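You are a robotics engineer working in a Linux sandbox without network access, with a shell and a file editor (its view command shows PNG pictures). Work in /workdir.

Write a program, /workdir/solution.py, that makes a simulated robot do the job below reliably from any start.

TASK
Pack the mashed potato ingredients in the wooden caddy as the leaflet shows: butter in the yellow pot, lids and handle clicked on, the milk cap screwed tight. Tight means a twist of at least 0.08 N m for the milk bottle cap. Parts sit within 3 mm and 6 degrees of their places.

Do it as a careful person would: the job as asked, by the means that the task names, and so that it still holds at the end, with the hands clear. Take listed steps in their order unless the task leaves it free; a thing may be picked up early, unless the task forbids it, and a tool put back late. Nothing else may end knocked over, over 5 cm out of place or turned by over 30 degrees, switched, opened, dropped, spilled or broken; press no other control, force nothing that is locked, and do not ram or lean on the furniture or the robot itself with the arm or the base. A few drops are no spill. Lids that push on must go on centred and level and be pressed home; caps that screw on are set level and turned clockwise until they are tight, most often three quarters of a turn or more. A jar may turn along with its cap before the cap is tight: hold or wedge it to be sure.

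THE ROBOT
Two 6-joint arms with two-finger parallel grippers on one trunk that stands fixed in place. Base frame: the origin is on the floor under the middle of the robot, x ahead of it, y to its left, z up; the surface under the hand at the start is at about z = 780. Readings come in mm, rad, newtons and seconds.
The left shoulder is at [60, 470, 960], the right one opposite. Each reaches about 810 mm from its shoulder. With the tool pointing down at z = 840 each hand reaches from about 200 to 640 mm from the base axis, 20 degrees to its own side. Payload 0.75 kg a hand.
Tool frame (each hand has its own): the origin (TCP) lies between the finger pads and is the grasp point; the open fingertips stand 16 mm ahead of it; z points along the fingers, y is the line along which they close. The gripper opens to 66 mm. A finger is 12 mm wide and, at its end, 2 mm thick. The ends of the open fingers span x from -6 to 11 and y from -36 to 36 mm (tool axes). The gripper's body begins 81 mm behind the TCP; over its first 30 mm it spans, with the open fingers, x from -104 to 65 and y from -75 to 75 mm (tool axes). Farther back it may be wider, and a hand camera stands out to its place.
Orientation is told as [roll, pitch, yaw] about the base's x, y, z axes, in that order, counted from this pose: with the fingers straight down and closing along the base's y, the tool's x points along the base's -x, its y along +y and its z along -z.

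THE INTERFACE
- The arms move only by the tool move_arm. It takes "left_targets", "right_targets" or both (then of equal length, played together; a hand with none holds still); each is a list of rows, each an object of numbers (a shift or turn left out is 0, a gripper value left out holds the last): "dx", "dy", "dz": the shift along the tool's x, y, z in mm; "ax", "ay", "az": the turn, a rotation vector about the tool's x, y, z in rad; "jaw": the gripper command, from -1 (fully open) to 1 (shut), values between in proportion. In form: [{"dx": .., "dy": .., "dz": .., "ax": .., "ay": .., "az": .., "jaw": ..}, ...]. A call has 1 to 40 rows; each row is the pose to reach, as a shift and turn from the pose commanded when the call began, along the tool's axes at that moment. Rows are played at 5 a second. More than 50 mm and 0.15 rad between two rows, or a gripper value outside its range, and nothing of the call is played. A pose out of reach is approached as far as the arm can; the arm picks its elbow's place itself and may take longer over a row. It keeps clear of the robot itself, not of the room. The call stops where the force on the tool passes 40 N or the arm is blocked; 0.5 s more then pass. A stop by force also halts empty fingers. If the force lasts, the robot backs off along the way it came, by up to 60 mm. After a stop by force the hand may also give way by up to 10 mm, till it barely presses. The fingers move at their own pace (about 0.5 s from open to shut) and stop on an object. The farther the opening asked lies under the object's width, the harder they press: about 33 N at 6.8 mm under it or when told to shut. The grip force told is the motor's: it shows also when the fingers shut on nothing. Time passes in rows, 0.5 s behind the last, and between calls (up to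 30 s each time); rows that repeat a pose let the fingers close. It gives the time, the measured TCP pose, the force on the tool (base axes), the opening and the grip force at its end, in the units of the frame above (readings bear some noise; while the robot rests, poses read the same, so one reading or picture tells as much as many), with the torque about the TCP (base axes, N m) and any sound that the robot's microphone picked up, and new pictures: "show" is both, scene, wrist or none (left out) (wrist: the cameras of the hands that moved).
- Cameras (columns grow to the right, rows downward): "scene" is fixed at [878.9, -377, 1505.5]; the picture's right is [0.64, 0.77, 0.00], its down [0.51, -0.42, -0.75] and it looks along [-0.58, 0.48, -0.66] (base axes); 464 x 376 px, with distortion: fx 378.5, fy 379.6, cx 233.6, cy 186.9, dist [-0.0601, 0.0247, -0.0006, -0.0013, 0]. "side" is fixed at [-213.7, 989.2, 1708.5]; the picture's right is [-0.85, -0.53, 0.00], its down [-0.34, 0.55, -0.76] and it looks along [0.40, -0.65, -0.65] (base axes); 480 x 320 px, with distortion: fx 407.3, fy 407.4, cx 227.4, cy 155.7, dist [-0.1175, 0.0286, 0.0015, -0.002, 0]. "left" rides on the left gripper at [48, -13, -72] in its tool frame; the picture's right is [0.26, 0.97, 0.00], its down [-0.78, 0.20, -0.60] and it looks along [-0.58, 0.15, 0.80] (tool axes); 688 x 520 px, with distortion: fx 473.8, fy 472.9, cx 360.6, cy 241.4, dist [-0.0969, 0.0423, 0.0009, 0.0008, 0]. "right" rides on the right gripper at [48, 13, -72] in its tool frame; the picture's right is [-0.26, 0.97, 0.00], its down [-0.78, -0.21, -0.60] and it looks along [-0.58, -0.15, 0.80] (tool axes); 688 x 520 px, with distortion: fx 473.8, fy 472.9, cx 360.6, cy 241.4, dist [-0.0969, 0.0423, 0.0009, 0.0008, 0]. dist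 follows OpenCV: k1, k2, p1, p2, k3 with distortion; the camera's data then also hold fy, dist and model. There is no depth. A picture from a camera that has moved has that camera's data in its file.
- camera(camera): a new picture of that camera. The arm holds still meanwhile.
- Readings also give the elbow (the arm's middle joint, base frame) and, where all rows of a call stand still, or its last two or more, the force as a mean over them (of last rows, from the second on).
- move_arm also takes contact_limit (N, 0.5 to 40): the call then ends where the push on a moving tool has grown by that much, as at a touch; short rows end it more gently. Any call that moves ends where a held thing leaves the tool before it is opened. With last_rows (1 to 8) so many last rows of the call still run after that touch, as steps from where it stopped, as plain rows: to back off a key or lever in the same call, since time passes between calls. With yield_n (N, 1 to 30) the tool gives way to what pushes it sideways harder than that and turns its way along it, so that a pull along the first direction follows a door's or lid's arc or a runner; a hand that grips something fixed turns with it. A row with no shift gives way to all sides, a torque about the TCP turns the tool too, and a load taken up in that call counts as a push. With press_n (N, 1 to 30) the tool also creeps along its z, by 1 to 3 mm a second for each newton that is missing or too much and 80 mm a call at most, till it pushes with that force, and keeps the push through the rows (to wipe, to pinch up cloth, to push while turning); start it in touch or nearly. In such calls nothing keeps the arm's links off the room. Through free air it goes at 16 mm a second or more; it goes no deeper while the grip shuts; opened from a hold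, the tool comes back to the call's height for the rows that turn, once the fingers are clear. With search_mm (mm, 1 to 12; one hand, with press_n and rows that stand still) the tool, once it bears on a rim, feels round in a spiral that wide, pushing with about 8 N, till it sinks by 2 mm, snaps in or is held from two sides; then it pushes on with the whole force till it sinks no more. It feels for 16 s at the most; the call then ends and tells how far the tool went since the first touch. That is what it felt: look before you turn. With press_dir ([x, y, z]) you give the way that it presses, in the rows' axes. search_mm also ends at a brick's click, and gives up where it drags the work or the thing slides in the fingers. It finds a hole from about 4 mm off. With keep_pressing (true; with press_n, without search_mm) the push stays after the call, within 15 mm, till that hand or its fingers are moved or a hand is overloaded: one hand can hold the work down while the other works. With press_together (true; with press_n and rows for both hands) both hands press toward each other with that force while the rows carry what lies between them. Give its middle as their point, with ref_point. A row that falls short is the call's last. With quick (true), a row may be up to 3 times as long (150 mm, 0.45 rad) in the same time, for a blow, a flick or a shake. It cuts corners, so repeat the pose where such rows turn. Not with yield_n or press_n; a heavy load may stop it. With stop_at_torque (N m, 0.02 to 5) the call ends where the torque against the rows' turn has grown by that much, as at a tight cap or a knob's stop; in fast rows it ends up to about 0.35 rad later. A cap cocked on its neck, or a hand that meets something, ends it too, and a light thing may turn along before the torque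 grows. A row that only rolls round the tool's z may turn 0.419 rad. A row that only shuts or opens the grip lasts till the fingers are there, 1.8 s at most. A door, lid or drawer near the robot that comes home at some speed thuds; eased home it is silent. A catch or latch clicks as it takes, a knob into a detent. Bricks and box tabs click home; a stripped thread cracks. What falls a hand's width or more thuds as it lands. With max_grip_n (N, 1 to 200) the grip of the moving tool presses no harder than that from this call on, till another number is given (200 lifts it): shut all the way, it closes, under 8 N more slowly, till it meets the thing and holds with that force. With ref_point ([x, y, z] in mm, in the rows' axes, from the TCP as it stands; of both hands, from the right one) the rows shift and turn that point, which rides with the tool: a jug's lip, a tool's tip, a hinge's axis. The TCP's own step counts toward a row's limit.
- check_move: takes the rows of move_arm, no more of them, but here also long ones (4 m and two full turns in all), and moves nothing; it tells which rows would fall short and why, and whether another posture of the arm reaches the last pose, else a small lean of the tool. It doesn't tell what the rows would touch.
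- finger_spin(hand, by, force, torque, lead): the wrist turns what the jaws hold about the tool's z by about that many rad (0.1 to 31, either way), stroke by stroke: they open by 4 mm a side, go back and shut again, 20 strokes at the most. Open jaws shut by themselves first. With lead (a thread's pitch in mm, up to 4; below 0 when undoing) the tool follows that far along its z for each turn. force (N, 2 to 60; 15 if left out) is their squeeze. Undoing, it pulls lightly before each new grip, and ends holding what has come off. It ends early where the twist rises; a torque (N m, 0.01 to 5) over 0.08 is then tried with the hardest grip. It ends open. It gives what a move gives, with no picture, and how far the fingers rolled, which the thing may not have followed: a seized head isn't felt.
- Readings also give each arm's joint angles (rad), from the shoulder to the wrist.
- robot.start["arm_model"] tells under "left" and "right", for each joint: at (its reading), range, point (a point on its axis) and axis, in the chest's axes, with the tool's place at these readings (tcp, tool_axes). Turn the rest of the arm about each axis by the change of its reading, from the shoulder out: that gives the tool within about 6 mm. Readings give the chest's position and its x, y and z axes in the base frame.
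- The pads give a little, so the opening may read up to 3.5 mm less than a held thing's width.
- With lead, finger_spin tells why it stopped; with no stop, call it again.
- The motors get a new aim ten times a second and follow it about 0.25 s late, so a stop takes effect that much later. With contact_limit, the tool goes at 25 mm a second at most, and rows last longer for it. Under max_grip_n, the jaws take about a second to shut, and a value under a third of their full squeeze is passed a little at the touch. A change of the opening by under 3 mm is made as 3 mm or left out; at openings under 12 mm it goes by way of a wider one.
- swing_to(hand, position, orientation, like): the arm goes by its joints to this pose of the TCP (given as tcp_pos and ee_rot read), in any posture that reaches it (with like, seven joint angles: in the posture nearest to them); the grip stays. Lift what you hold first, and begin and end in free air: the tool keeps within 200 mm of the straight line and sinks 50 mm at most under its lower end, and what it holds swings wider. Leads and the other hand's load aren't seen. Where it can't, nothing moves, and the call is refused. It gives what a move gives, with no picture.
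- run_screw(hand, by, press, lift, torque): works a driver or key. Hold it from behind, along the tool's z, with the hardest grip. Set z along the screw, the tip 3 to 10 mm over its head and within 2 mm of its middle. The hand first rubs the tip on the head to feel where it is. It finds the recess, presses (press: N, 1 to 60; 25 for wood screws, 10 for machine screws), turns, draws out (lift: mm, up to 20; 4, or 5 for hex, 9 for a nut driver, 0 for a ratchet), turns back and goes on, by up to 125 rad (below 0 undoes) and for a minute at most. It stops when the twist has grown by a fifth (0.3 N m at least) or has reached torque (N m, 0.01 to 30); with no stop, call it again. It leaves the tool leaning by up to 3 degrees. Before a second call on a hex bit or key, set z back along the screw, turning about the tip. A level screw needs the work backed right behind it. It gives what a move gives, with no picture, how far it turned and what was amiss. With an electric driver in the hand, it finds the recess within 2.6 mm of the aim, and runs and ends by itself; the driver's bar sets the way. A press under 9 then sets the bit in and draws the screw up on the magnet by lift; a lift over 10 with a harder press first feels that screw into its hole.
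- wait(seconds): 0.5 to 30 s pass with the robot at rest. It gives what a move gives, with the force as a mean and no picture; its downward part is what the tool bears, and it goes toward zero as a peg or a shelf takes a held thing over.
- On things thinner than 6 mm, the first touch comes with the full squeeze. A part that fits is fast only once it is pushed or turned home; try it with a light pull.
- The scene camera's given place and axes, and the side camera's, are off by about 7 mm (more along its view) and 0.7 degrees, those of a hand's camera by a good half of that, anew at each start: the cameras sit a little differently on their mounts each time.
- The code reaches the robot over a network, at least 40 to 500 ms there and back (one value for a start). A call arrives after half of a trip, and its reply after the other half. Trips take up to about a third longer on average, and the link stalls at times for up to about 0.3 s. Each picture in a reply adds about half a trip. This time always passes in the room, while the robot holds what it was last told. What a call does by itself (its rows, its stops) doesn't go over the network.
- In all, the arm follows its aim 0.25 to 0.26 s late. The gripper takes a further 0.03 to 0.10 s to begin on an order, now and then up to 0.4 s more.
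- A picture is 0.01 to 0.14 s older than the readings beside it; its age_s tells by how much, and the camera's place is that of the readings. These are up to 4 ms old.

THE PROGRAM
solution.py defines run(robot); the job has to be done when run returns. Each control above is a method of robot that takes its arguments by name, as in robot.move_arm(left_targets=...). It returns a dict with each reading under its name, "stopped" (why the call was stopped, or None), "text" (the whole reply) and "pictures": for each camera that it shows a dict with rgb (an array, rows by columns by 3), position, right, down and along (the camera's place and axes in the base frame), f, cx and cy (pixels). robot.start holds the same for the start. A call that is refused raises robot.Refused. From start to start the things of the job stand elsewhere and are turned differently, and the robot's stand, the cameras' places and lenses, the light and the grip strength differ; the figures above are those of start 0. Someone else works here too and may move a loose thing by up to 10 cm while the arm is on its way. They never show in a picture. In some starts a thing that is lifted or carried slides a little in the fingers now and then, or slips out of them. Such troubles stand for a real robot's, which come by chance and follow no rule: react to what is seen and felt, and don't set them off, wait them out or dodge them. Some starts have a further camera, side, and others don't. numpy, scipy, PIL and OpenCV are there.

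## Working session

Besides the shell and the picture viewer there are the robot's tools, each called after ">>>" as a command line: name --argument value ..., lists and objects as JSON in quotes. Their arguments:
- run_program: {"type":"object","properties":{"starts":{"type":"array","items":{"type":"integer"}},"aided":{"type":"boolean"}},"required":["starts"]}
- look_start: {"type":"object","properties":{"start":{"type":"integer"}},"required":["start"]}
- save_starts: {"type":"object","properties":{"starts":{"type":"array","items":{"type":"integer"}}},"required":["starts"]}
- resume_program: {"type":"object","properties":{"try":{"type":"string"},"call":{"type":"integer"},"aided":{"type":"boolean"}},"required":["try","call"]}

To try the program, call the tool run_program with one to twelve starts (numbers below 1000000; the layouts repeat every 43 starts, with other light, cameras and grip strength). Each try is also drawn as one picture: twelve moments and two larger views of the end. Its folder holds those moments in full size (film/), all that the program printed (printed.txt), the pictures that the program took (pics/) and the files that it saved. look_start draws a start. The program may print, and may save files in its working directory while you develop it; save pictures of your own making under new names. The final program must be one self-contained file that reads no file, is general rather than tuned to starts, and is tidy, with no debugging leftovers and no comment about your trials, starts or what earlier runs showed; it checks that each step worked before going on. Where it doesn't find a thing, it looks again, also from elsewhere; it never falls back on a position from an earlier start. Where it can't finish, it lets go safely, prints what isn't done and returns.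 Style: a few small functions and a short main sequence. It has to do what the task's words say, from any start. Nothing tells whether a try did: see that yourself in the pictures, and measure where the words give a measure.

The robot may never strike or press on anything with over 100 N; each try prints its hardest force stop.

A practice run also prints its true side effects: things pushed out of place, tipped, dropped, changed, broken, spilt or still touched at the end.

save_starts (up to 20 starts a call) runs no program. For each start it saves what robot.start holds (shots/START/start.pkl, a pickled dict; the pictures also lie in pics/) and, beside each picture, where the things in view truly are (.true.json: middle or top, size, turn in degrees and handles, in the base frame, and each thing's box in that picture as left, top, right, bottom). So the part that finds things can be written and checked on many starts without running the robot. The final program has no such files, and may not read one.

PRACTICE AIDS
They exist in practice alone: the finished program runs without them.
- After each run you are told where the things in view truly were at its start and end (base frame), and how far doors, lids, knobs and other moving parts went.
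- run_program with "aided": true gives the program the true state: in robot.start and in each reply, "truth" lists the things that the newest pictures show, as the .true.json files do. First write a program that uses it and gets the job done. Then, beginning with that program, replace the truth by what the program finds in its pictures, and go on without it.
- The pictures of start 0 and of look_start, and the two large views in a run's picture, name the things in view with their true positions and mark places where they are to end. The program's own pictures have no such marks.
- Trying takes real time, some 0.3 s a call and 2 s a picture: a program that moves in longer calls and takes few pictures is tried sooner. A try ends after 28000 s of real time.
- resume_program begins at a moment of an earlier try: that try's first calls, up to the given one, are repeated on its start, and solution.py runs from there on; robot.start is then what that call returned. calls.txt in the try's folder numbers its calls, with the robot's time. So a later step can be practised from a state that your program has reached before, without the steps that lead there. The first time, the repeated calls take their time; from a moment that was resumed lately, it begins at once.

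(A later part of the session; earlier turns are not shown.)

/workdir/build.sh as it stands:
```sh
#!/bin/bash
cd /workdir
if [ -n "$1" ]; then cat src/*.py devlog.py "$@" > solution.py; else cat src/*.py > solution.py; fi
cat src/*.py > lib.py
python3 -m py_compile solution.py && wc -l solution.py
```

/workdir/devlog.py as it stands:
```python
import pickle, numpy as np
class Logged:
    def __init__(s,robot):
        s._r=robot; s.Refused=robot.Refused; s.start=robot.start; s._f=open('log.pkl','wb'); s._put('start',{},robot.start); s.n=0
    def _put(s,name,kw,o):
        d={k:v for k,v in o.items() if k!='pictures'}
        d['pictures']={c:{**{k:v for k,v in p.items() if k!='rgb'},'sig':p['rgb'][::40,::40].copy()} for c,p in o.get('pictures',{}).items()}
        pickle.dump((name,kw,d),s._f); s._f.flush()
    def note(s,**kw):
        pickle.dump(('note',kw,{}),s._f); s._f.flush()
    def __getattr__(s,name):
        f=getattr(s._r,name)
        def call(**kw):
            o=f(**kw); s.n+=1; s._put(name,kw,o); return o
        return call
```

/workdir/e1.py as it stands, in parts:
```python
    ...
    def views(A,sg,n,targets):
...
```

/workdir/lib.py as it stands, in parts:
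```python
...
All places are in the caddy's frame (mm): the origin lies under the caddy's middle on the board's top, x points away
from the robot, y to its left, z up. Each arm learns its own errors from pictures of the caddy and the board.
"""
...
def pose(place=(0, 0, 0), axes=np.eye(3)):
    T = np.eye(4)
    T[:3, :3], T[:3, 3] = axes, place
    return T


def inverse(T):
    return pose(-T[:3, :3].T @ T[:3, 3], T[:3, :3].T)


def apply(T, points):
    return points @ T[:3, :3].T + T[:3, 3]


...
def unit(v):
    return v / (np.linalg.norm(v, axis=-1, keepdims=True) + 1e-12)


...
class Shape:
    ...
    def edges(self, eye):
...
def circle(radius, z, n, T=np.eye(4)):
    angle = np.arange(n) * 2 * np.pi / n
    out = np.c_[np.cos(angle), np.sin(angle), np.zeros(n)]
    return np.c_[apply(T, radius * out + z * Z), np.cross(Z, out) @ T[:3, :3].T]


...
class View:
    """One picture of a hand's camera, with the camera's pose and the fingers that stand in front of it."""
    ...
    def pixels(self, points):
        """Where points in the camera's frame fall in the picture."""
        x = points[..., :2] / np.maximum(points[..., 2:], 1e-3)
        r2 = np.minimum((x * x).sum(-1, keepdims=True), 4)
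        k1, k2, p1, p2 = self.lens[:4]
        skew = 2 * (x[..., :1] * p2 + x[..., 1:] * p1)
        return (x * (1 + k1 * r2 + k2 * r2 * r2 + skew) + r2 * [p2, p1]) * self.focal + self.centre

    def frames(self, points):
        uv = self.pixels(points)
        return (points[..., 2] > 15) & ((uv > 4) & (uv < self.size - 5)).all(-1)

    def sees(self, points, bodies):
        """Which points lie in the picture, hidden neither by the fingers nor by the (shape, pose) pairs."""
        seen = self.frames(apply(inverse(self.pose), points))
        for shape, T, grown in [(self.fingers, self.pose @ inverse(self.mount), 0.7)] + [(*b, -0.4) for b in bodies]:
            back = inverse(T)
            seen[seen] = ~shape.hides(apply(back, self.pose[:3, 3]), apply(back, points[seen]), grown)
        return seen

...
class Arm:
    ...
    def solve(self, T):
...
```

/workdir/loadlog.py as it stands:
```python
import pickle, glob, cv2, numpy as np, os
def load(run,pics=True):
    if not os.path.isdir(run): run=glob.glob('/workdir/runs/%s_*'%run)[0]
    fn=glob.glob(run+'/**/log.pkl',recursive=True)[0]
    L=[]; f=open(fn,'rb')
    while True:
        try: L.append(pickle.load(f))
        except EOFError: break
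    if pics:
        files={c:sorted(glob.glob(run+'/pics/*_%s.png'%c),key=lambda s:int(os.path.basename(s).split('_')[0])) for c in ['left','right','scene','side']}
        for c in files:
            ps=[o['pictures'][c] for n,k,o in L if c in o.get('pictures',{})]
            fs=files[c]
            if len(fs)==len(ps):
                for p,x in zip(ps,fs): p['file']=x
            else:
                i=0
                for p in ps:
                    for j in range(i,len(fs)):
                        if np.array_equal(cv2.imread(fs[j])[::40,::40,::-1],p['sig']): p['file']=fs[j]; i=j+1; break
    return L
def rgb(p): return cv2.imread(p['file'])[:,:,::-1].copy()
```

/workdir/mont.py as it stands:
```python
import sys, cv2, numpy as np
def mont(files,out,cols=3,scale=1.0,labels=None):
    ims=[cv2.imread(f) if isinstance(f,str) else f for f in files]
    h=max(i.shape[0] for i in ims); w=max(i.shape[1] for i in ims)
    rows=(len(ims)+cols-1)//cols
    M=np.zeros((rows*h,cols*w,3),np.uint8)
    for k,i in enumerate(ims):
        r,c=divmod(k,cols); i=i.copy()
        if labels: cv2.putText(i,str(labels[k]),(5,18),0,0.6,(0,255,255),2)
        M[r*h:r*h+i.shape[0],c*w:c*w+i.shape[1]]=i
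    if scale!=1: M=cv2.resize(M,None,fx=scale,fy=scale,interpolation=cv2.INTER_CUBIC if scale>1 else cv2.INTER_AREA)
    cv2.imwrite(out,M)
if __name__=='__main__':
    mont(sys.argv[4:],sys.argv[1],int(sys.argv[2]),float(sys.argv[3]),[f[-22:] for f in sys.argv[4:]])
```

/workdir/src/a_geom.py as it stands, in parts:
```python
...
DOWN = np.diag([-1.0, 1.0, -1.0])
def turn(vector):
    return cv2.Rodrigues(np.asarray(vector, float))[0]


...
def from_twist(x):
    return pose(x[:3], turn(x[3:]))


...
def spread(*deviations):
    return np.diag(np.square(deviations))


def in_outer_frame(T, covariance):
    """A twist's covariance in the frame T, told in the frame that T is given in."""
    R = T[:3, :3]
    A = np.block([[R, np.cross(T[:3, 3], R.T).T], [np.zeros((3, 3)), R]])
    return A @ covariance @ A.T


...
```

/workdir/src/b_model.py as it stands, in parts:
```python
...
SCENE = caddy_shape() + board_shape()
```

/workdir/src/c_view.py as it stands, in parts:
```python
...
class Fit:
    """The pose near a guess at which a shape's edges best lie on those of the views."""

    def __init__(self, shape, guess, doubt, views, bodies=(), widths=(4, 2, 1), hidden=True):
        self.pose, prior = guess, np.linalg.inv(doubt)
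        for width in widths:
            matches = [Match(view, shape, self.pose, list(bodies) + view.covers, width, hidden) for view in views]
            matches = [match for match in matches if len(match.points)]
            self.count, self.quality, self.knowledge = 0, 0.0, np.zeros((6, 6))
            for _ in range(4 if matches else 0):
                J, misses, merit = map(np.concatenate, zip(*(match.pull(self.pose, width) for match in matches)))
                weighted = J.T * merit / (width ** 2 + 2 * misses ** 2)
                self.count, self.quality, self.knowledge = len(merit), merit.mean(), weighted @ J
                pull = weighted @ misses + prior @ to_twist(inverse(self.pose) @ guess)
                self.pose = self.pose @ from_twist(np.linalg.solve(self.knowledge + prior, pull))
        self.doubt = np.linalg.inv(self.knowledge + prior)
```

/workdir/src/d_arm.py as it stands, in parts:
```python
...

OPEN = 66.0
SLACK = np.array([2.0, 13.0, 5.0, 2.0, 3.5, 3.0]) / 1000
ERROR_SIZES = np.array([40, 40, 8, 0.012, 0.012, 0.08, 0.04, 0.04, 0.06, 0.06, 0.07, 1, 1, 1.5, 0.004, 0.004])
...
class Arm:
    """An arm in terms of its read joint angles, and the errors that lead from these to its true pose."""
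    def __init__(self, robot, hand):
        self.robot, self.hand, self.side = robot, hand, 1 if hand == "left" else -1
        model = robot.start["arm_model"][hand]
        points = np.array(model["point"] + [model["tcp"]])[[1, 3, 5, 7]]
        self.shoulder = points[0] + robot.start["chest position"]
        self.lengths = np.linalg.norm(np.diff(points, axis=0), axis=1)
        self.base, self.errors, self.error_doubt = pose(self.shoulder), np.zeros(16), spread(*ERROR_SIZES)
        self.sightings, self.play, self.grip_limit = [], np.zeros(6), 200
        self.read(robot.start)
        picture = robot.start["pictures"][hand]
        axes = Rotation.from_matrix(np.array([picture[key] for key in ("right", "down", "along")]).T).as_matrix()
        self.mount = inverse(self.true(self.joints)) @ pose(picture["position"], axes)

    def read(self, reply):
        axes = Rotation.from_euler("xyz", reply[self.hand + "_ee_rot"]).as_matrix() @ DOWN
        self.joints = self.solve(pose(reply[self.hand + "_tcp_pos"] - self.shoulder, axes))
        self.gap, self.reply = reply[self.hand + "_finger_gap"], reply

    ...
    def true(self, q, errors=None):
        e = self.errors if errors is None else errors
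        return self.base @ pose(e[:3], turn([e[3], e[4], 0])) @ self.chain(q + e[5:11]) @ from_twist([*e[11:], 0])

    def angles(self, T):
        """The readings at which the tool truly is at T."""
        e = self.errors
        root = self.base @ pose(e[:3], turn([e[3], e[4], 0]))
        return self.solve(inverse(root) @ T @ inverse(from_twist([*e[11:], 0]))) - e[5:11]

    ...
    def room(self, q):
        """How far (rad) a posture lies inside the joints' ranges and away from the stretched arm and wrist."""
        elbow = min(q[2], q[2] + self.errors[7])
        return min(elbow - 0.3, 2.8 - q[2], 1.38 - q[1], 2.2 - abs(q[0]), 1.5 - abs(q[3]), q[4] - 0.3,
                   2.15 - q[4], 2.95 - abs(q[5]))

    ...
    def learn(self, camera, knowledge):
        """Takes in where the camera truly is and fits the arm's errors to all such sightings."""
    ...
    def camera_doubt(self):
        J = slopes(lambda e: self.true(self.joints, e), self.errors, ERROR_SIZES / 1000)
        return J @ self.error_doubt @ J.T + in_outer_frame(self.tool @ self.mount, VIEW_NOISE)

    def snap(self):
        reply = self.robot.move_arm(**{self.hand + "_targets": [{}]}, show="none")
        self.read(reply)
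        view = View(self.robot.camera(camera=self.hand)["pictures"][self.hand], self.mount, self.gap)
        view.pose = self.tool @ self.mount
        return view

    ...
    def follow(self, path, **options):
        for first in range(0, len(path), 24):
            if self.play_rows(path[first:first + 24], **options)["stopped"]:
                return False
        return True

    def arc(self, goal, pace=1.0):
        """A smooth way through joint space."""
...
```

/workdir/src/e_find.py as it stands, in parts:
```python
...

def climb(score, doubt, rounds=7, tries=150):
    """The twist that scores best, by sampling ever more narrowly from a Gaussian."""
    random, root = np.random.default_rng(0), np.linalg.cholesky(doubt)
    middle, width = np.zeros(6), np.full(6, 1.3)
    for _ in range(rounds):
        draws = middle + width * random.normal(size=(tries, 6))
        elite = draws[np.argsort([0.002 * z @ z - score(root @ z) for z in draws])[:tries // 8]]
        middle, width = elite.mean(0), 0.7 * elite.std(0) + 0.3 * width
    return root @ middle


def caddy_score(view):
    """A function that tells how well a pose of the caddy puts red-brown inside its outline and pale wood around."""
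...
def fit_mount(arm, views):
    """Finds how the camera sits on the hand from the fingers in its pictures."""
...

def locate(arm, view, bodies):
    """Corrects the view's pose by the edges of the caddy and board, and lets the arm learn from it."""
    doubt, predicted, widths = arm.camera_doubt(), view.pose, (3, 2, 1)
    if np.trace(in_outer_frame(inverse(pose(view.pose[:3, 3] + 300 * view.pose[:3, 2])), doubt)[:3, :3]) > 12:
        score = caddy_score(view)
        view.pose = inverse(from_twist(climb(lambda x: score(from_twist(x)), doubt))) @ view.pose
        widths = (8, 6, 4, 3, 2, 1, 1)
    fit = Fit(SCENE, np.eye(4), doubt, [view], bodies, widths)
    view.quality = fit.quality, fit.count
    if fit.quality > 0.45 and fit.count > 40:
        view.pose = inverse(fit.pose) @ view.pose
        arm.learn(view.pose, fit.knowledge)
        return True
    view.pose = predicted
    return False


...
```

View /workdir/v/a.png

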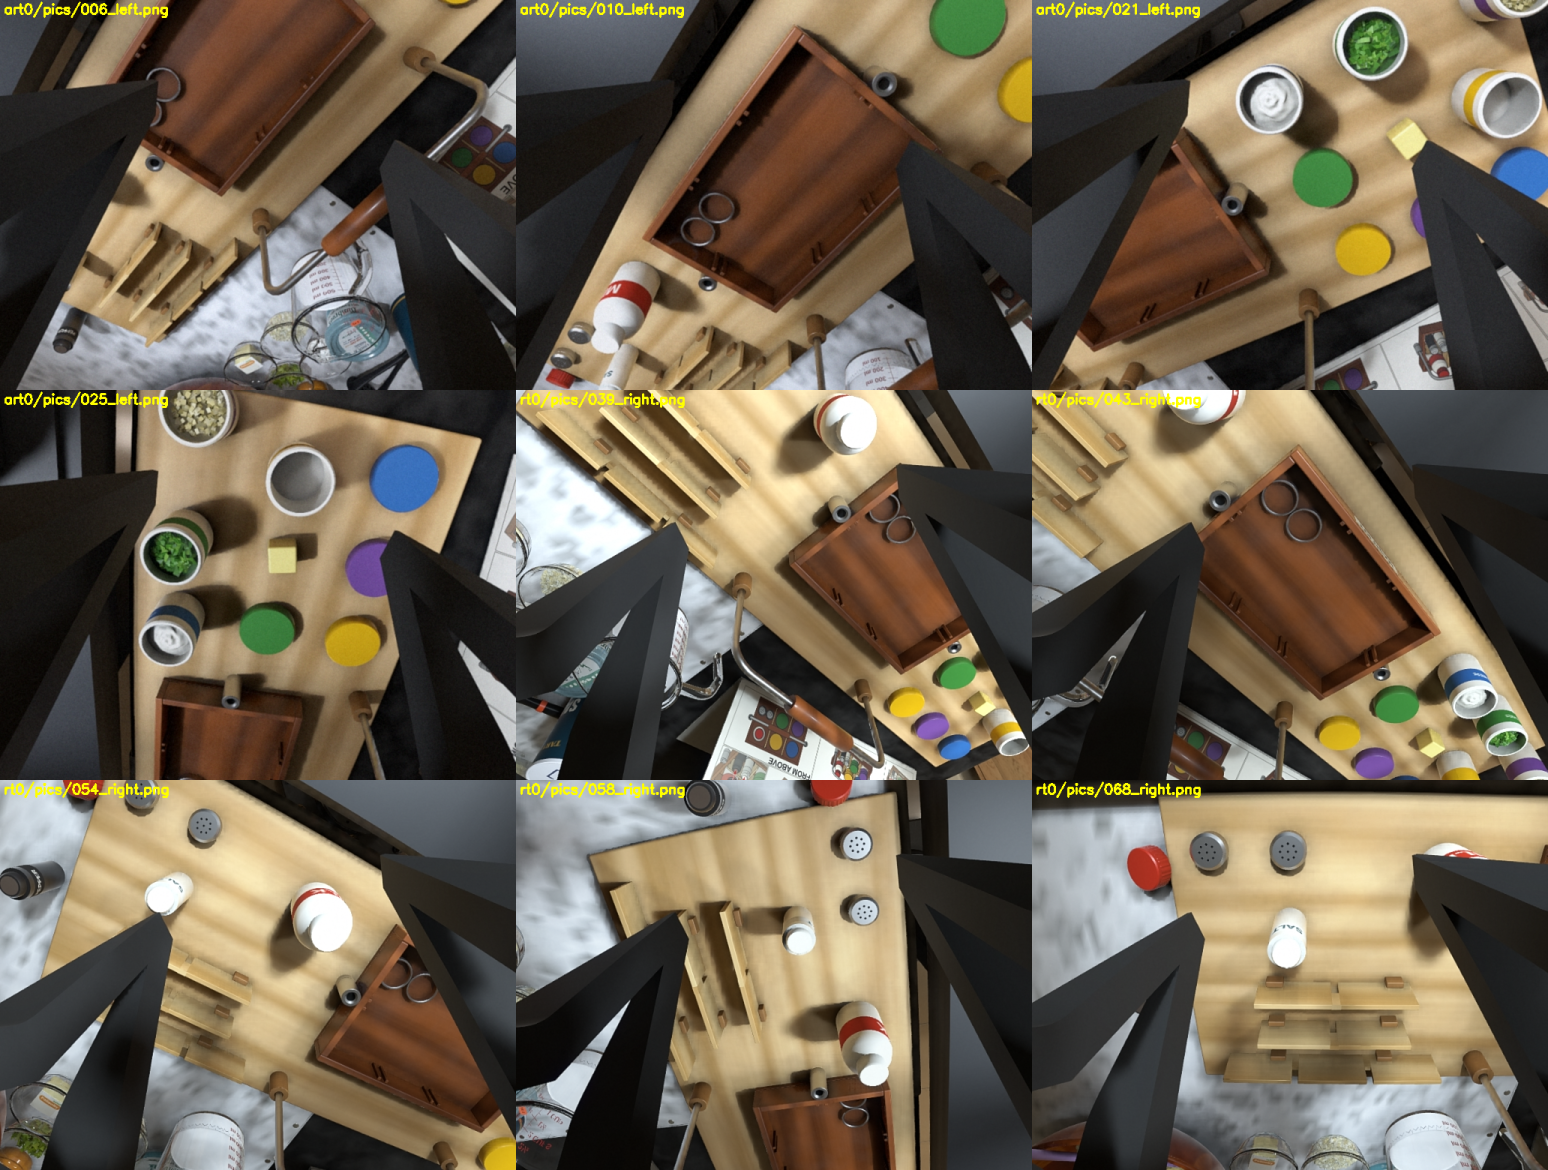

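```bash
cd /workdir && python3 - <<'E'
import json,glob,numpy as np,collections
j=json.load(open(glob.glob('shots/0/pics/*scene*.true.json')[0])); print(json.dumps(j)[:900])
E
```

```text
{"time_s": 0.0, "things": [{"name": "long divider", "centre": [460.0, -180.0, 811.0], "size": [216.0, 5.0, 38.0], "yaw": -90.0, "tilt": 0, "foot_top_z": [792.0, 830.0], "box": [129, 259, 218, 326]}, {"name": "short divider", "centre": [415.0, -180.0, 811.0], "size": [142.0, 5.0, 38.0], "yaw": -90.0, "tilt": 0, "foot_top_z": [792.0, 830.0], "box": [135, 255, 193, 301]}, {"name": "short divider", "centre": [370.0, -180.0, 811.0], "size": [142.0, 5.0, 38.0], "yaw": -90.0, "tilt": 0, "foot_top_z": [792.0, 830.0], "box": [125, 243, 183, 287]}, {"name": "garlic pot", "centre": [262.0, 501.0, 820.0], "size": [50.0, 50.0, 56.0], "yaw": 151.0, "tilt": 0, "foot_top_z": [792.0, 848.0], "box": [311, 123, 329, 146]}, {"name": "celery leaves pot", "centre": [253.0, 390.0, 820.0], "size": [50.0, 50.0, 56.0], "yaw": -90.0, "tilt": 0, "foot_top_z": [792.0, 848.0], "box": [286, 133, 304, 157]}, {"name": "
```

```bash
cd /workdir && cat > tr.py <<'E'
import json,glob,numpy as np,collections
def truth(s):
    d={}
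    for f in sorted(glob.glob('/workdir/shots/%d/pics/*.true.json'%s)):
        for t in json.load(open(f))['things']:
            d[(t['name'],tuple(t['centre']))]=t
    return list(d.values())
NOM={'cream cheese pot':(-67,205),'celery leaves pot':(-67,290),'garlic pot':(-67,375),'green pot lid':(23,205),'butter cube':(23,290),'butter pot':(23,375),'yellow pot lid':(113,205),'purple pot lid':(113,290),'blue pot lid':(113,375),'small milk bottle':(-57,-195),'milk bottle cap':(-72,-265),'salt shaker':(-12,-320),'pepper shaker':(-12,-382)}
def origin(s):
    return np.array([t for t in truth(s) if t['name']=='long divider'][0]['centre'])+[-140,280,-19]
if __name__=='__main__':
  for s in range(30):
    T=truth(s); o=origin(s); out=[]
    for t in T:
        c=np.array(t['centre'])-o
        if t['name'] in NOM and (np.hypot(*(c[:2]-NOM[t['name']]))>30 or t['tilt']>3): out.append('%s(%d,%d,%d%s)'%(t['name'].replace('small ','').replace(' pot lid','L').replace('milk bottle cap','cap').split()[0][:7],*c,' t%d'%t['tilt'] if t['tilt'] else ''))
    print(s,o[:2].astype(int),' '.join(out))
E
python3 tr.py
```

```text
0 [320 100] pepper(41,-443,19) cap(-61,-435,2 t23)
1 [370 -50] butter(37,413,28) salt(-61,-477,2 t90) pepper(45,-456,19)
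2 [370 100] pepper(-92,-437,19)
3 [520 -50] salt(53,-472,2 t90) pepper(-2,-477,19)
4 [420 -50] butter(24,440,22 t21) blueL(24,348,6) cap(-75,-479,-5)
5 [420 -50] garlic(-80,440,22 t21) salt(29,-449,19) pepper(44,-172,31)
6 [420 -50] 
7 [320   0] garlic(-105,406,28) butter(12,419,28) pepper(-6,-459,19) cap(-63,-446,-5)
8 [470  50] garlic(-96,358,28) salt(89,-165,31) pepper(22,-469,19) cap(-53,-472,-5)
9 [520  50] salt(60,-449,19) pepper(-91,-464,19) blueL(86,425,5 t24)
10 [370   0] salt(-21,-466,19) pepper(45,-466,2 t90)
11 [370   0] salt(46,-167,31) pepper(60,-469,2 t90)
12 [370  50] pepper(-48,-460,19) blueL(113,416,6)
13 [ 520 -100] pepper(10,-462,19) cap(-55,-449,-5)
14 [320 -50] pepper(28,-462,19) cap(-49,-451,-5)
15 [320 -50] garlic(-46,412,28) salt(-44,-472,2 t90) pepper(-2,-465,19) blueL(103,428,4 t21)
16 [470 -50] garlic(-80,438,23 t23) salt(6,-172,31) pepper(-111,-440,19) blueL(112,425,5 t23)
17 [470   0] garlic(-87,402,28) salt(10,-174,31)
18 [470  50] garlic(-83,416,28) butter(9,413,28) salt(-113,-59,31) pepper(-102,-471,2 t90) blueL(102,403,6)
19 [420 -50] pepper(72,-442,19)
20 [370  50] garlic(-54,468,13 t90) butter(168,159,12) salt(-108,-451,19) pepper(-45,-446,19) blueL(116,415,6) cap(42,-169,7)
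21 [320 100] garlic(-75,475,13 t90) butter(15,414,28) pepper(8,-456,19) blueL(106,406,6)
22 [470  50] butter(47,409,28) milk(-36,-465,33) salt(107,-167,31)
23 [370 100] garlic(-99,368,28) cream(16,419,28) butter(45,350,28) pepper(-36,-455,19)
24 [470 -50] pepper(-20,-440,19) blueL(80,382,6)
25 [470  50] pepper(-112,-472,2 t90)
26 [470  50] garlic(-88,401,28) blueL(126,429,4 t20)
27 [470 100] butter(18,409,28) salt(34,-168,31) pepper(99,-476,2 t90)
28 [370 -50] salt(34,-445,19) cap(-72,-458,-5)
29 [370 -50] garlic(-90,405,28) butter(15,410,28) salt(77,-476,2 t90) pepper(1,-444,19) blueL(120,405,6)
```

```bash
cd /workdir && ./build.sh >/dev/null && cat > dv.py <<'E'
import pickle, glob, numpy as np, cv2
from lib import *
import loadlog
from mont import mont
np.set_printoptions(suppress=True,precision=2,linewidth=170)
def rundir(r): return glob.glob('/workdir/runs/%s*'%r)[0]
def draw(v,items,sc=2,im=None,hide=True,bodies=(),r=11):
    if im is None: im=cv2.resize((255*(v.rgb[:,:,::-1]/255.)**0.75).astype(np.uint8),None,fx=sc,fy=sc,interpolation=cv2.INTER_CUBIC)
    for it in items:
        shape,T=it[:2]; col=it[2] if len(it)>2 else (0,255,0)
        E=shape.edges(apply(inverse(T),v.pose[:3,3])); P=apply(T,E[:,:3])
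        P=P[v.sees(P,[(shape,T)]+list(bodies))] if hide else P[v.frames(apply(inverse(v.pose),P))]
        for u in (v.pixels(apply(inverse(v.pose),P))+.5)*sc-.5:
            cv2.circle(im,tuple((u*16).round().astype(int)),r,col,-1,cv2.LINE_AA,4)
    return im
def crop(v,im,p,half,sc=2):
    u=((v.pixels(apply(inverse(v.pose),np.array([p],float)))[0]+.5)*sc).astype(int)
    im=cv2.copyMakeBorder(im,*[half+2000]*4,cv2.BORDER_CONSTANT)
    u=np.clip(u,-1990,3000)+2000
    return im[u[1]:u[1]+2*half,u[0]:u[0]+2*half]
def ray(v,uv):
    K=np.array([[v.focal[0],0,v.centre[0]],[0,v.focal[1],v.centre[1]],[0,0,1]])
    x=cv2.undistortPoints(np.array(uv,float).reshape(1,1,2),K,v.lens)[0,0]
    return v.pose[:3,3],v.pose[:3,:3]@unit(np.array([*x,1]))
def onplane(v,uv,axis,val):
    o,d=ray(v,uv); return o+d*(val-o[axis])/d[axis]
def tri(obs):
    A=0;b=0
    for v,uv in obs:
        o,d=ray(v,uv); M=np.eye(3)-np.outer(d,d); A=A+M; b=b+M@o
    return np.linalg.solve(A,b)
def views008(r):
    d=rundir(r); out,_=pickle.load(open(d+'/views.pkl','rb')); L=loadlog.load(d); V=[]
    for o in out:
        p=L[o['call']][2]['pictures'][o['hand']]; p['rgb']=loadlog.rgb(p); v=View(p,o['mount'],o['gap']); v.pose=o['pose']; v.info=o; v.file=p['file']; V.append(v)
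    return V
E
python3 - <<'E'
from dv import *
V=views008('008_start0')
v=V[0]; print(v.file)
for uv in [(352,383),(365,390),(433,330),(640,115),(645,135),(560,80),(349,300)]: print(uv,onplane(v,uv,0,144.5))
E
```

```text
/workdir/runs/008_start0/pics/006_left.png
(352, 383) [ 144.5  -129.16  119.43]
(365, 390) [ 144.5  -116.57  135.68]
(433, 330) [144.5  -49.2  135.97]
(640, 115) [144.5  125.41 119.02]
(645, 135) [144.5  116.86 135.34]
(560, 80) [144.5  124.75  17.64]
(349, 300) [ 144.5  -124.25   23.45]
```

```bash
cd /workdir && python3 - <<'E'
import re
s=open('src/e_find.py').read()
s=s[:s.index('def locate(')]+'''def locate(arm, view, bodies, tries=1):
    """Corrects the view's pose by the edges of the caddy and board, and lets the arm learn from it."""
    doubt = arm.camera_doubt()
    fits = [Fit(SCENE, np.eye(4), doubt, [view], bodies, (3, 2, 1))]
    if np.trace(in_outer_frame(inverse(pose(view.pose[:3, 3] + 300 * view.pose[:3, 2])), doubt)[:3, :3]) > 12:
        score = caddy_score(view)
        for seed in range(tries):
            start = from_twist(climb(lambda x: score(from_twist(x)), doubt, seed=seed))
            fits.append(Fit(SCENE, np.eye(4), doubt, [view], bodies, (10, 8, 6, 4, 3, 2, 1, 1), start))
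    fit = max(fits, key=lambda fit: fit.quality)
    view.quality = fit.quality, fit.count, [round(f.quality, 2) for f in fits]
    if fit.quality < 0.56 or fit.count < 40:
        return False
    view.pose = inverse(fit.pose) @ view.pose
    arm.learn(view.pose, fit.knowledge)
    return True


def search_caddy(view):
    """The caddy's rough pose in the frame of the view's pose."""
    score = caddy_score(view)
    poses = [pose([x, y, 0], turn(yaw * Z)) for x in range(-208, 209, 16) for y in range(-256, 257, 16)
             for yaw in (-0.2, 0, 0.2)]
    best = max(poses, key=score)
    return best @ from_twist(climb(lambda x: score(best @ from_twist(x)), spread(8, 8, 3, 1e-4, 1e-4, 0.1), 4, 80))


def camera_pose(arm, target, distance, heading, dip):
    """The tool's pose at which the camera looks at target from that far, along a heading and so far below level."""
    along = turn(heading * Z) @ turn(dip * Y) @ X
    right = turn(heading * Z) @ Y
    camera = pose(target - distance * along, np.array([right, np.cross(along, right), along]).T)
    return camera @ pose(axes=turn(-0.13 * X)) @ inverse(arm.mount)
'''
s=s.replace("def climb(score, doubt, rounds=7, tries=150):","def climb(score, doubt, rounds=7, tries=150, seed=0):").replace("default_rng(0)","default_rng(seed)")
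open('src/e_find.py','w').write(s)
s=open('src/c_view.py').read()
s=s.replace("widths=(4, 2, 1), hidden=True):\n        self.pose, prior = guess, np.linalg.inv(doubt)","widths=(4, 2, 1), start=None, hidden=True):\n        self.pose, prior = guess if start is None else start, np.linalg.inv(doubt)")
open('src/c_view.py','w').write(s)
s=open('src/d_arm.py').read()
s=s.replace('self.shoulder = points[0] + robot.start["chest position"]','self.shoulder = points[0] + robot.start["chest position"]').replace("pose(self.shoulder), np.zeros(16)","pose(self.shoulder - CADDY_GUESS), np.zeros(16)").replace("OPEN = 66.0","OPEN = 66.0\nCADDY_GUESS = np.array([420.0, 0, 792])")
s=s.replace('self.mount = inverse(self.true(self.joints)) @ pose(picture["position"], axes)','self.mount = inverse(self.tool) @ pose(picture["position"] - CADDY_GUESS, axes)')
open('src/d_arm.py','w').write(s)
E
cat > t_survey.py <<'E'


def goto(arm, T):
    q = arm.angles(T)
    if arm.room(q) < 0: print('no room', arm.hand); return False
    arm.follow(arm.arc(q) + [q] * 2); return True


def aim(arm, target, distance, heading, dip, low=160):
    C = [(abs(dh) + 1.5 * abs(dd) + abs(k - 1) * 3, distance * k, heading + dh, dip + dd) for dh in np.arange(-1.2, 1.3, .2) for dd in np.arange(-.4, .31, .1) for k in (.9, 1, 1.15, 1.3)]
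    for c, d, h, p in sorted(C):
        T = camera_pose(arm, np.array(target, float), d, h, p)
        if arm.room(arm.angles(T)) > 0.02 and T[2, 3] > low and not (T[0, 3] > 60 and abs(T[1, 3]) < 200 and T[2, 3] < 170) and not (T[0,3] > 150 and T[2,3] < 260):
            return goto(arm, T)
    print('no view', target); return False


def park(arm):
    q = arm.solve(pose([240, -arm.side * 100, 130], DOWN)); arm.follow(arm.arc(q))


def run(robot):
    import time, pickle
    np.set_printoptions(suppress=True, precision=2)
    robot = Logged(robot)
    arms = [Arm(robot, h) for h in ('left', 'right')]
    out = []
    def keep(arm, v, tag):
        out.append(dict(hand=arm.hand, pose=v.pose, mount=arm.mount, gap=v.gap, q=arm.joints, tag=tag, quality=getattr(v,'quality',None), call=robot.n, tools=[a.tool for a in arms]))
    for arm in arms: park(arm)
    for arm in arms:
        s = arm.side; log = []
        v0 = View(robot.start['pictures'][arm.hand], arm.mount, 66)
        aim(arm, (0, 0, 0), 470, -s * 0.9, 1.05)
        v = arm.snap()
        ok = fit_mount(arm, [v0, v]); v.pose = arm.tool @ arm.mount
        arm.base = inverse(search_caddy(v)) @ arm.base; v.pose = arm.tool @ arm.mount; keep(arm, v, 'rough')
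        aim(arm, (0, 0, 0), 400, -s * 0.6, 1.1)
        v = arm.snap()
        arm.base = inverse(search_caddy(v)) @ arm.base; v.pose = arm.tool @ arm.mount
        print(arm.hand, ok, locate(arm, v, [], 4), v.quality[1:]); keep(arm, v, 'first')
        for tg, d, hd, dip in [((0, 0, 0), 340, 0.0, 1.1), ((0, 20, 0), 320, 1.5, 1.0), ((20, 190, 0), 360, 0.7, 1.15), ((20, 320, 0), 380, 1.5, 1.15), ((20,430,0),360,1.4,1.15), ((-10, 420, 0), 360, 0.0, 1.15), ((30, 250, 0), 360, 0.0, 1.1)]:
            if not aim(arm, np.array(tg) * [1, s, 1], d, -s * hd, dip): continue
            v = arm.snap(); p = v.pose; ok = locate(arm, v, []); log.append(round(v.quality[0], 2)); keep(arm, v, 'survey')
        print(' ', np.array(log))
        if CLOSE:
            truth = robot.camera(camera='scene') and robot.start['truth']
            spots = [(-67, 205), (23, 290), (23, 205), (23, 375), (0, 125), (0, 0), (144, 125)] if s > 0 else [(-57, -195), (-72, -290), (-12, -320), (95, -230), (95, -340), (-37, -74), (144, 0)]
            for sp in spots:
                for hd, dip, d in [(0.0, 1.2, 200), (1.2, 0.85, 260)]:
                    if not aim(arm, (*sp, 20), d, -s * hd, dip, 112): continue
                    v = arm.snap(); locate(arm, v, []); keep(arm, v, 'close')
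        park(arm)
    if CLOSE:
        a, b = arms
        goto(a, camera_pose(a, np.array([0, -100, 280.]), 430, -1.57, 0.35))
        for yaw in (0, 1.57, -1.57):
            goto(b, pose([0, -100, 200], turn(yaw * Z) @ DOWN))
            v = a.snap(); keep(a, v, 'hand')
    pickle.dump((out, [(a.base, a.errors, a.mount, a.sightings) for a in arms]), open('views.pkl', 'wb'))
E
(cat t_survey.py; echo "CLOSE = True") > t_tmp.py && ./build.sh t_tmp.py
```

```text
616 solution.py
```

>>> run_program --starts '[6,14]' --aided true

```text
start 6: the program ran to its end; ended at 331 s after 156 calls; force stops 0; side effects: none; picture: runs/009_start6/film.png
truly, at the start (base frame, mm): long divider middle [560.0, -330.0, 811.0], turned -90.0 degrees; short divider middle [515.0, -330.0, 811.0], turned -90.0 degrees; short divider middle [470.0, -330.0, 811.0], turned -90.0 degrees; garlic pot middle [344.0, 320.0, 820.0], turned -33.0 degrees; celery leaves pot middle [353.0, 240.0, 820.0], turned -90.0 degrees; cream cheese pot middle [353.0, 155.0, 820.0], turned -90.0 degrees; butter pot middle [455.0, 351.0, 820.0], turned 156.0 degrees; butter cube middle [443.0, 240.0, 804.0], turned -78.0 degrees; small milk bottle middle [363.0, -245.0, 837.0], turned -90.0 degrees; salt shaker middle [408.0, -370.0, 823.0], turned -90.0 degrees; pepper shaker middle [408.0, -432.0, 823.0], turned -90.0 degrees; purple pot lid middle [533.0, 240.0, 798.0], turned -90.0 degrees; green pot lid middle [443.0, 155.0, 798.0], turned -90.0 degrees; blue pot lid middle [533.0, 325.0, 798.0], turned -90.0 degrees; yellow pot lid middle [533.0, 155.0, 798.0], turned -90.0 degrees; milk bottle cap middle [348.0, -315.0, 799.0], turned -90.0 degrees
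truly, at the end (base frame, mm): long divider middle [560.0, -330.0, 811.0], turned -90.0 degrees; short divider middle [515.0, -330.0, 811.0], turned -90.0 degrees; short divider middle [470.0, -330.0, 811.0], turned -90.0 degrees; garlic pot middle [344.0, 320.0, 820.0], turned -33.0 degrees; celery leaves pot middle [353.0, 240.0, 820.0], turned -90.0 degrees; cream cheese pot middle [353.0, 155.0, 820.0], turned -90.0 degrees; butter pot middle [455.0, 351.0, 820.0], turned 156.0 degrees; butter cube middle [443.0, 240.0, 804.0], turned -78.0 degrees; small milk bottle middle [363.0, -245.0, 837.0], turned -90.0 degrees; salt shaker middle [408.0, -370.0, 823.0], turned -90.0 degrees; pepper shaker middle [408.0, -432.0, 823.0], turned -90.0 degrees; purple pot lid middle [533.0, 240.0, 798.0], turned -90.0 degrees; green pot lid middle [443.0, 155.0, 798.0], turned -90.0 degrees; blue pot lid middle [533.0, 325.0, 798.0], turned -90.0 degrees; yellow pot lid middle [533.0, 155.0, 798.0], turned -90.0 degrees; milk bottle cap middle [348.0, -315.0, 799.0], turned -90.0 degrees
left True True (540, [np.float64(0.74), np.float64(0.74), np.float64(0.74), np.float64(0.74), np.float64(0.74)])
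  [0.84 0.78 0.76 0.77 0.8  0.93 0.75]
right True True (528, [np.float64(0.83), np.float64(0.84), np.float64(0.84), np.float64(0.84), np.float64(0.84)])
  [0.84 0.8  0.85 0.82 0.81 0.74 0.75]

start 14: the program ran to its end; ended at 335 s after 156 calls; force stops 0; side effects: none; picture: runs/009_start14/film.png
truly, at the start (base frame, mm): long divider middle [460.0, -330.0, 811.0], turned -90.0 degrees; short divider middle [415.0, -330.0, 811.0], turned -90.0 degrees; short divider middle [370.0, -330.0, 811.0], turned -90.0 degrees; garlic pot middle [253.0, 325.0, 820.0], turned -90.0 degrees; celery leaves pot middle [253.0, 240.0, 820.0], turned -90.0 degrees; cream cheese pot middle [253.0, 155.0, 820.0], turned -90.0 degrees; butter pot middle [355.0, 337.0, 820.0], turned -53.0 degrees; butter cube middle [343.0, 240.0, 804.0], turned -78.0 degrees; small milk bottle middle [263.0, -245.0, 837.0], turned -90.0 degrees; salt shaker middle [308.0, -370.0, 823.0], turned -90.0 degrees; pepper shaker middle [348.0, -512.0, 811.0], turned -116.0 degrees; purple pot lid middle [433.0, 240.0, 798.0], turned -90.0 degrees; green pot lid middle [343.0, 155.0, 798.0], turned -90.0 degrees; blue pot lid middle [433.0, 325.0, 798.0], turned -90.0 degrees; yellow pot lid middle [433.0, 155.0, 798.0], turned -90.0 degrees; milk bottle cap middle [271.0, -501.0, 787.0], turned 51.0 degrees
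truly, at the end (base frame, mm): long divider middle [460.0, -330.0, 811.0], turned -90.0 degrees; short divider middle [415.0, -330.0, 811.0], turned -90.0 degrees; short divider middle [370.0, -330.0, 811.0], turned -90.0 degrees; garlic pot middle [253.0, 325.0, 820.0], turned -90.0 degrees; celery leaves pot middle [253.0, 240.0, 820.0], turned -90.0 degrees; cream cheese pot middle [253.0, 155.0, 820.0], turned -90.0 degrees; butter pot middle [355.0, 337.0, 820.0], turned -53.0 degrees; butter cube middle [343.0, 240.0, 804.0], turned -78.0 degrees; small milk bottle middle [263.0, -245.0, 837.0], turned -90.0 degrees; salt shaker middle [308.0, -370.0, 823.0], turned -90.0 degrees; pepper shaker middle [348.0, -512.0, 811.0], turned -116.0 degrees; purple pot lid middle [433.0, 240.0, 798.0], turned -90.0 degrees; green pot lid middle [343.0, 155.0, 798.0], turned -90.0 degrees; blue pot lid middle [433.0, 325.0, 798.0], turned -90.0 degrees; yellow pot lid middle [433.0, 155.0, 798.0], turned -90.0 degrees; milk bottle cap middle [271.0, -501.0, 787.0], turned 51.0 degrees
left True True (536, [np.float64(0.77), np.float64(0.77), np.float64(0.77), np.float64(0.77), np.float64(0.77)])
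  [0.89 0.81 0.82 0.84 0.87 0.97 0.78]
right True True (563, [np.float64(0.83), np.float64(0.83), np.float64(0.83), np.float64(0.83), np.float64(0.83)])
  [0.87 0.82 0.82 0.82 0.8  0.7  0.67]
```

```bash
cd /workdir && sed -i 's/def views008/def views/' dv.py && python3 - <<'E'
from dv import *
V=views('009_start6')
C=[v for v in V if v.info['tag']=='close']
print(len(C),[round(v.info['quality'][0],2) for v in C])
mont([v.file for v in C[:12]],'v/a.png',4,0.62,[V.index(v) for v in C[:12]])
mont([v.file for v in C[14:26]],'v/b.png',4,0.62,[V.index(v) for v in C[14:26]])
mont([v.file for v in V[-3:]],'v/c.png',3,0.8)
E
```

```text
28 [np.float64(0.8), np.float64(0.71), np.float64(0.71), np.float64(0.7), np.float64(0.75), np.float64(0.71), np.float64(0.79), np.float64(0.72), np.float64(0.73), np.float64(0.75), np.float64(0.76), np.float64(0.73), np.float64(0.8), np.float64(0.76), np.float64(0.77), np.float64(0.82), np.float64(0.61), np.float64(0.8), np.float64(0.34), np.float64(0.79), np.float64(0.77), np.float64(0.81), np.float64(0.65), np.float64(0.77), np.float64(0.8), np.float64(0.83), np.float64(0.77), np.float64(0.83)]
```

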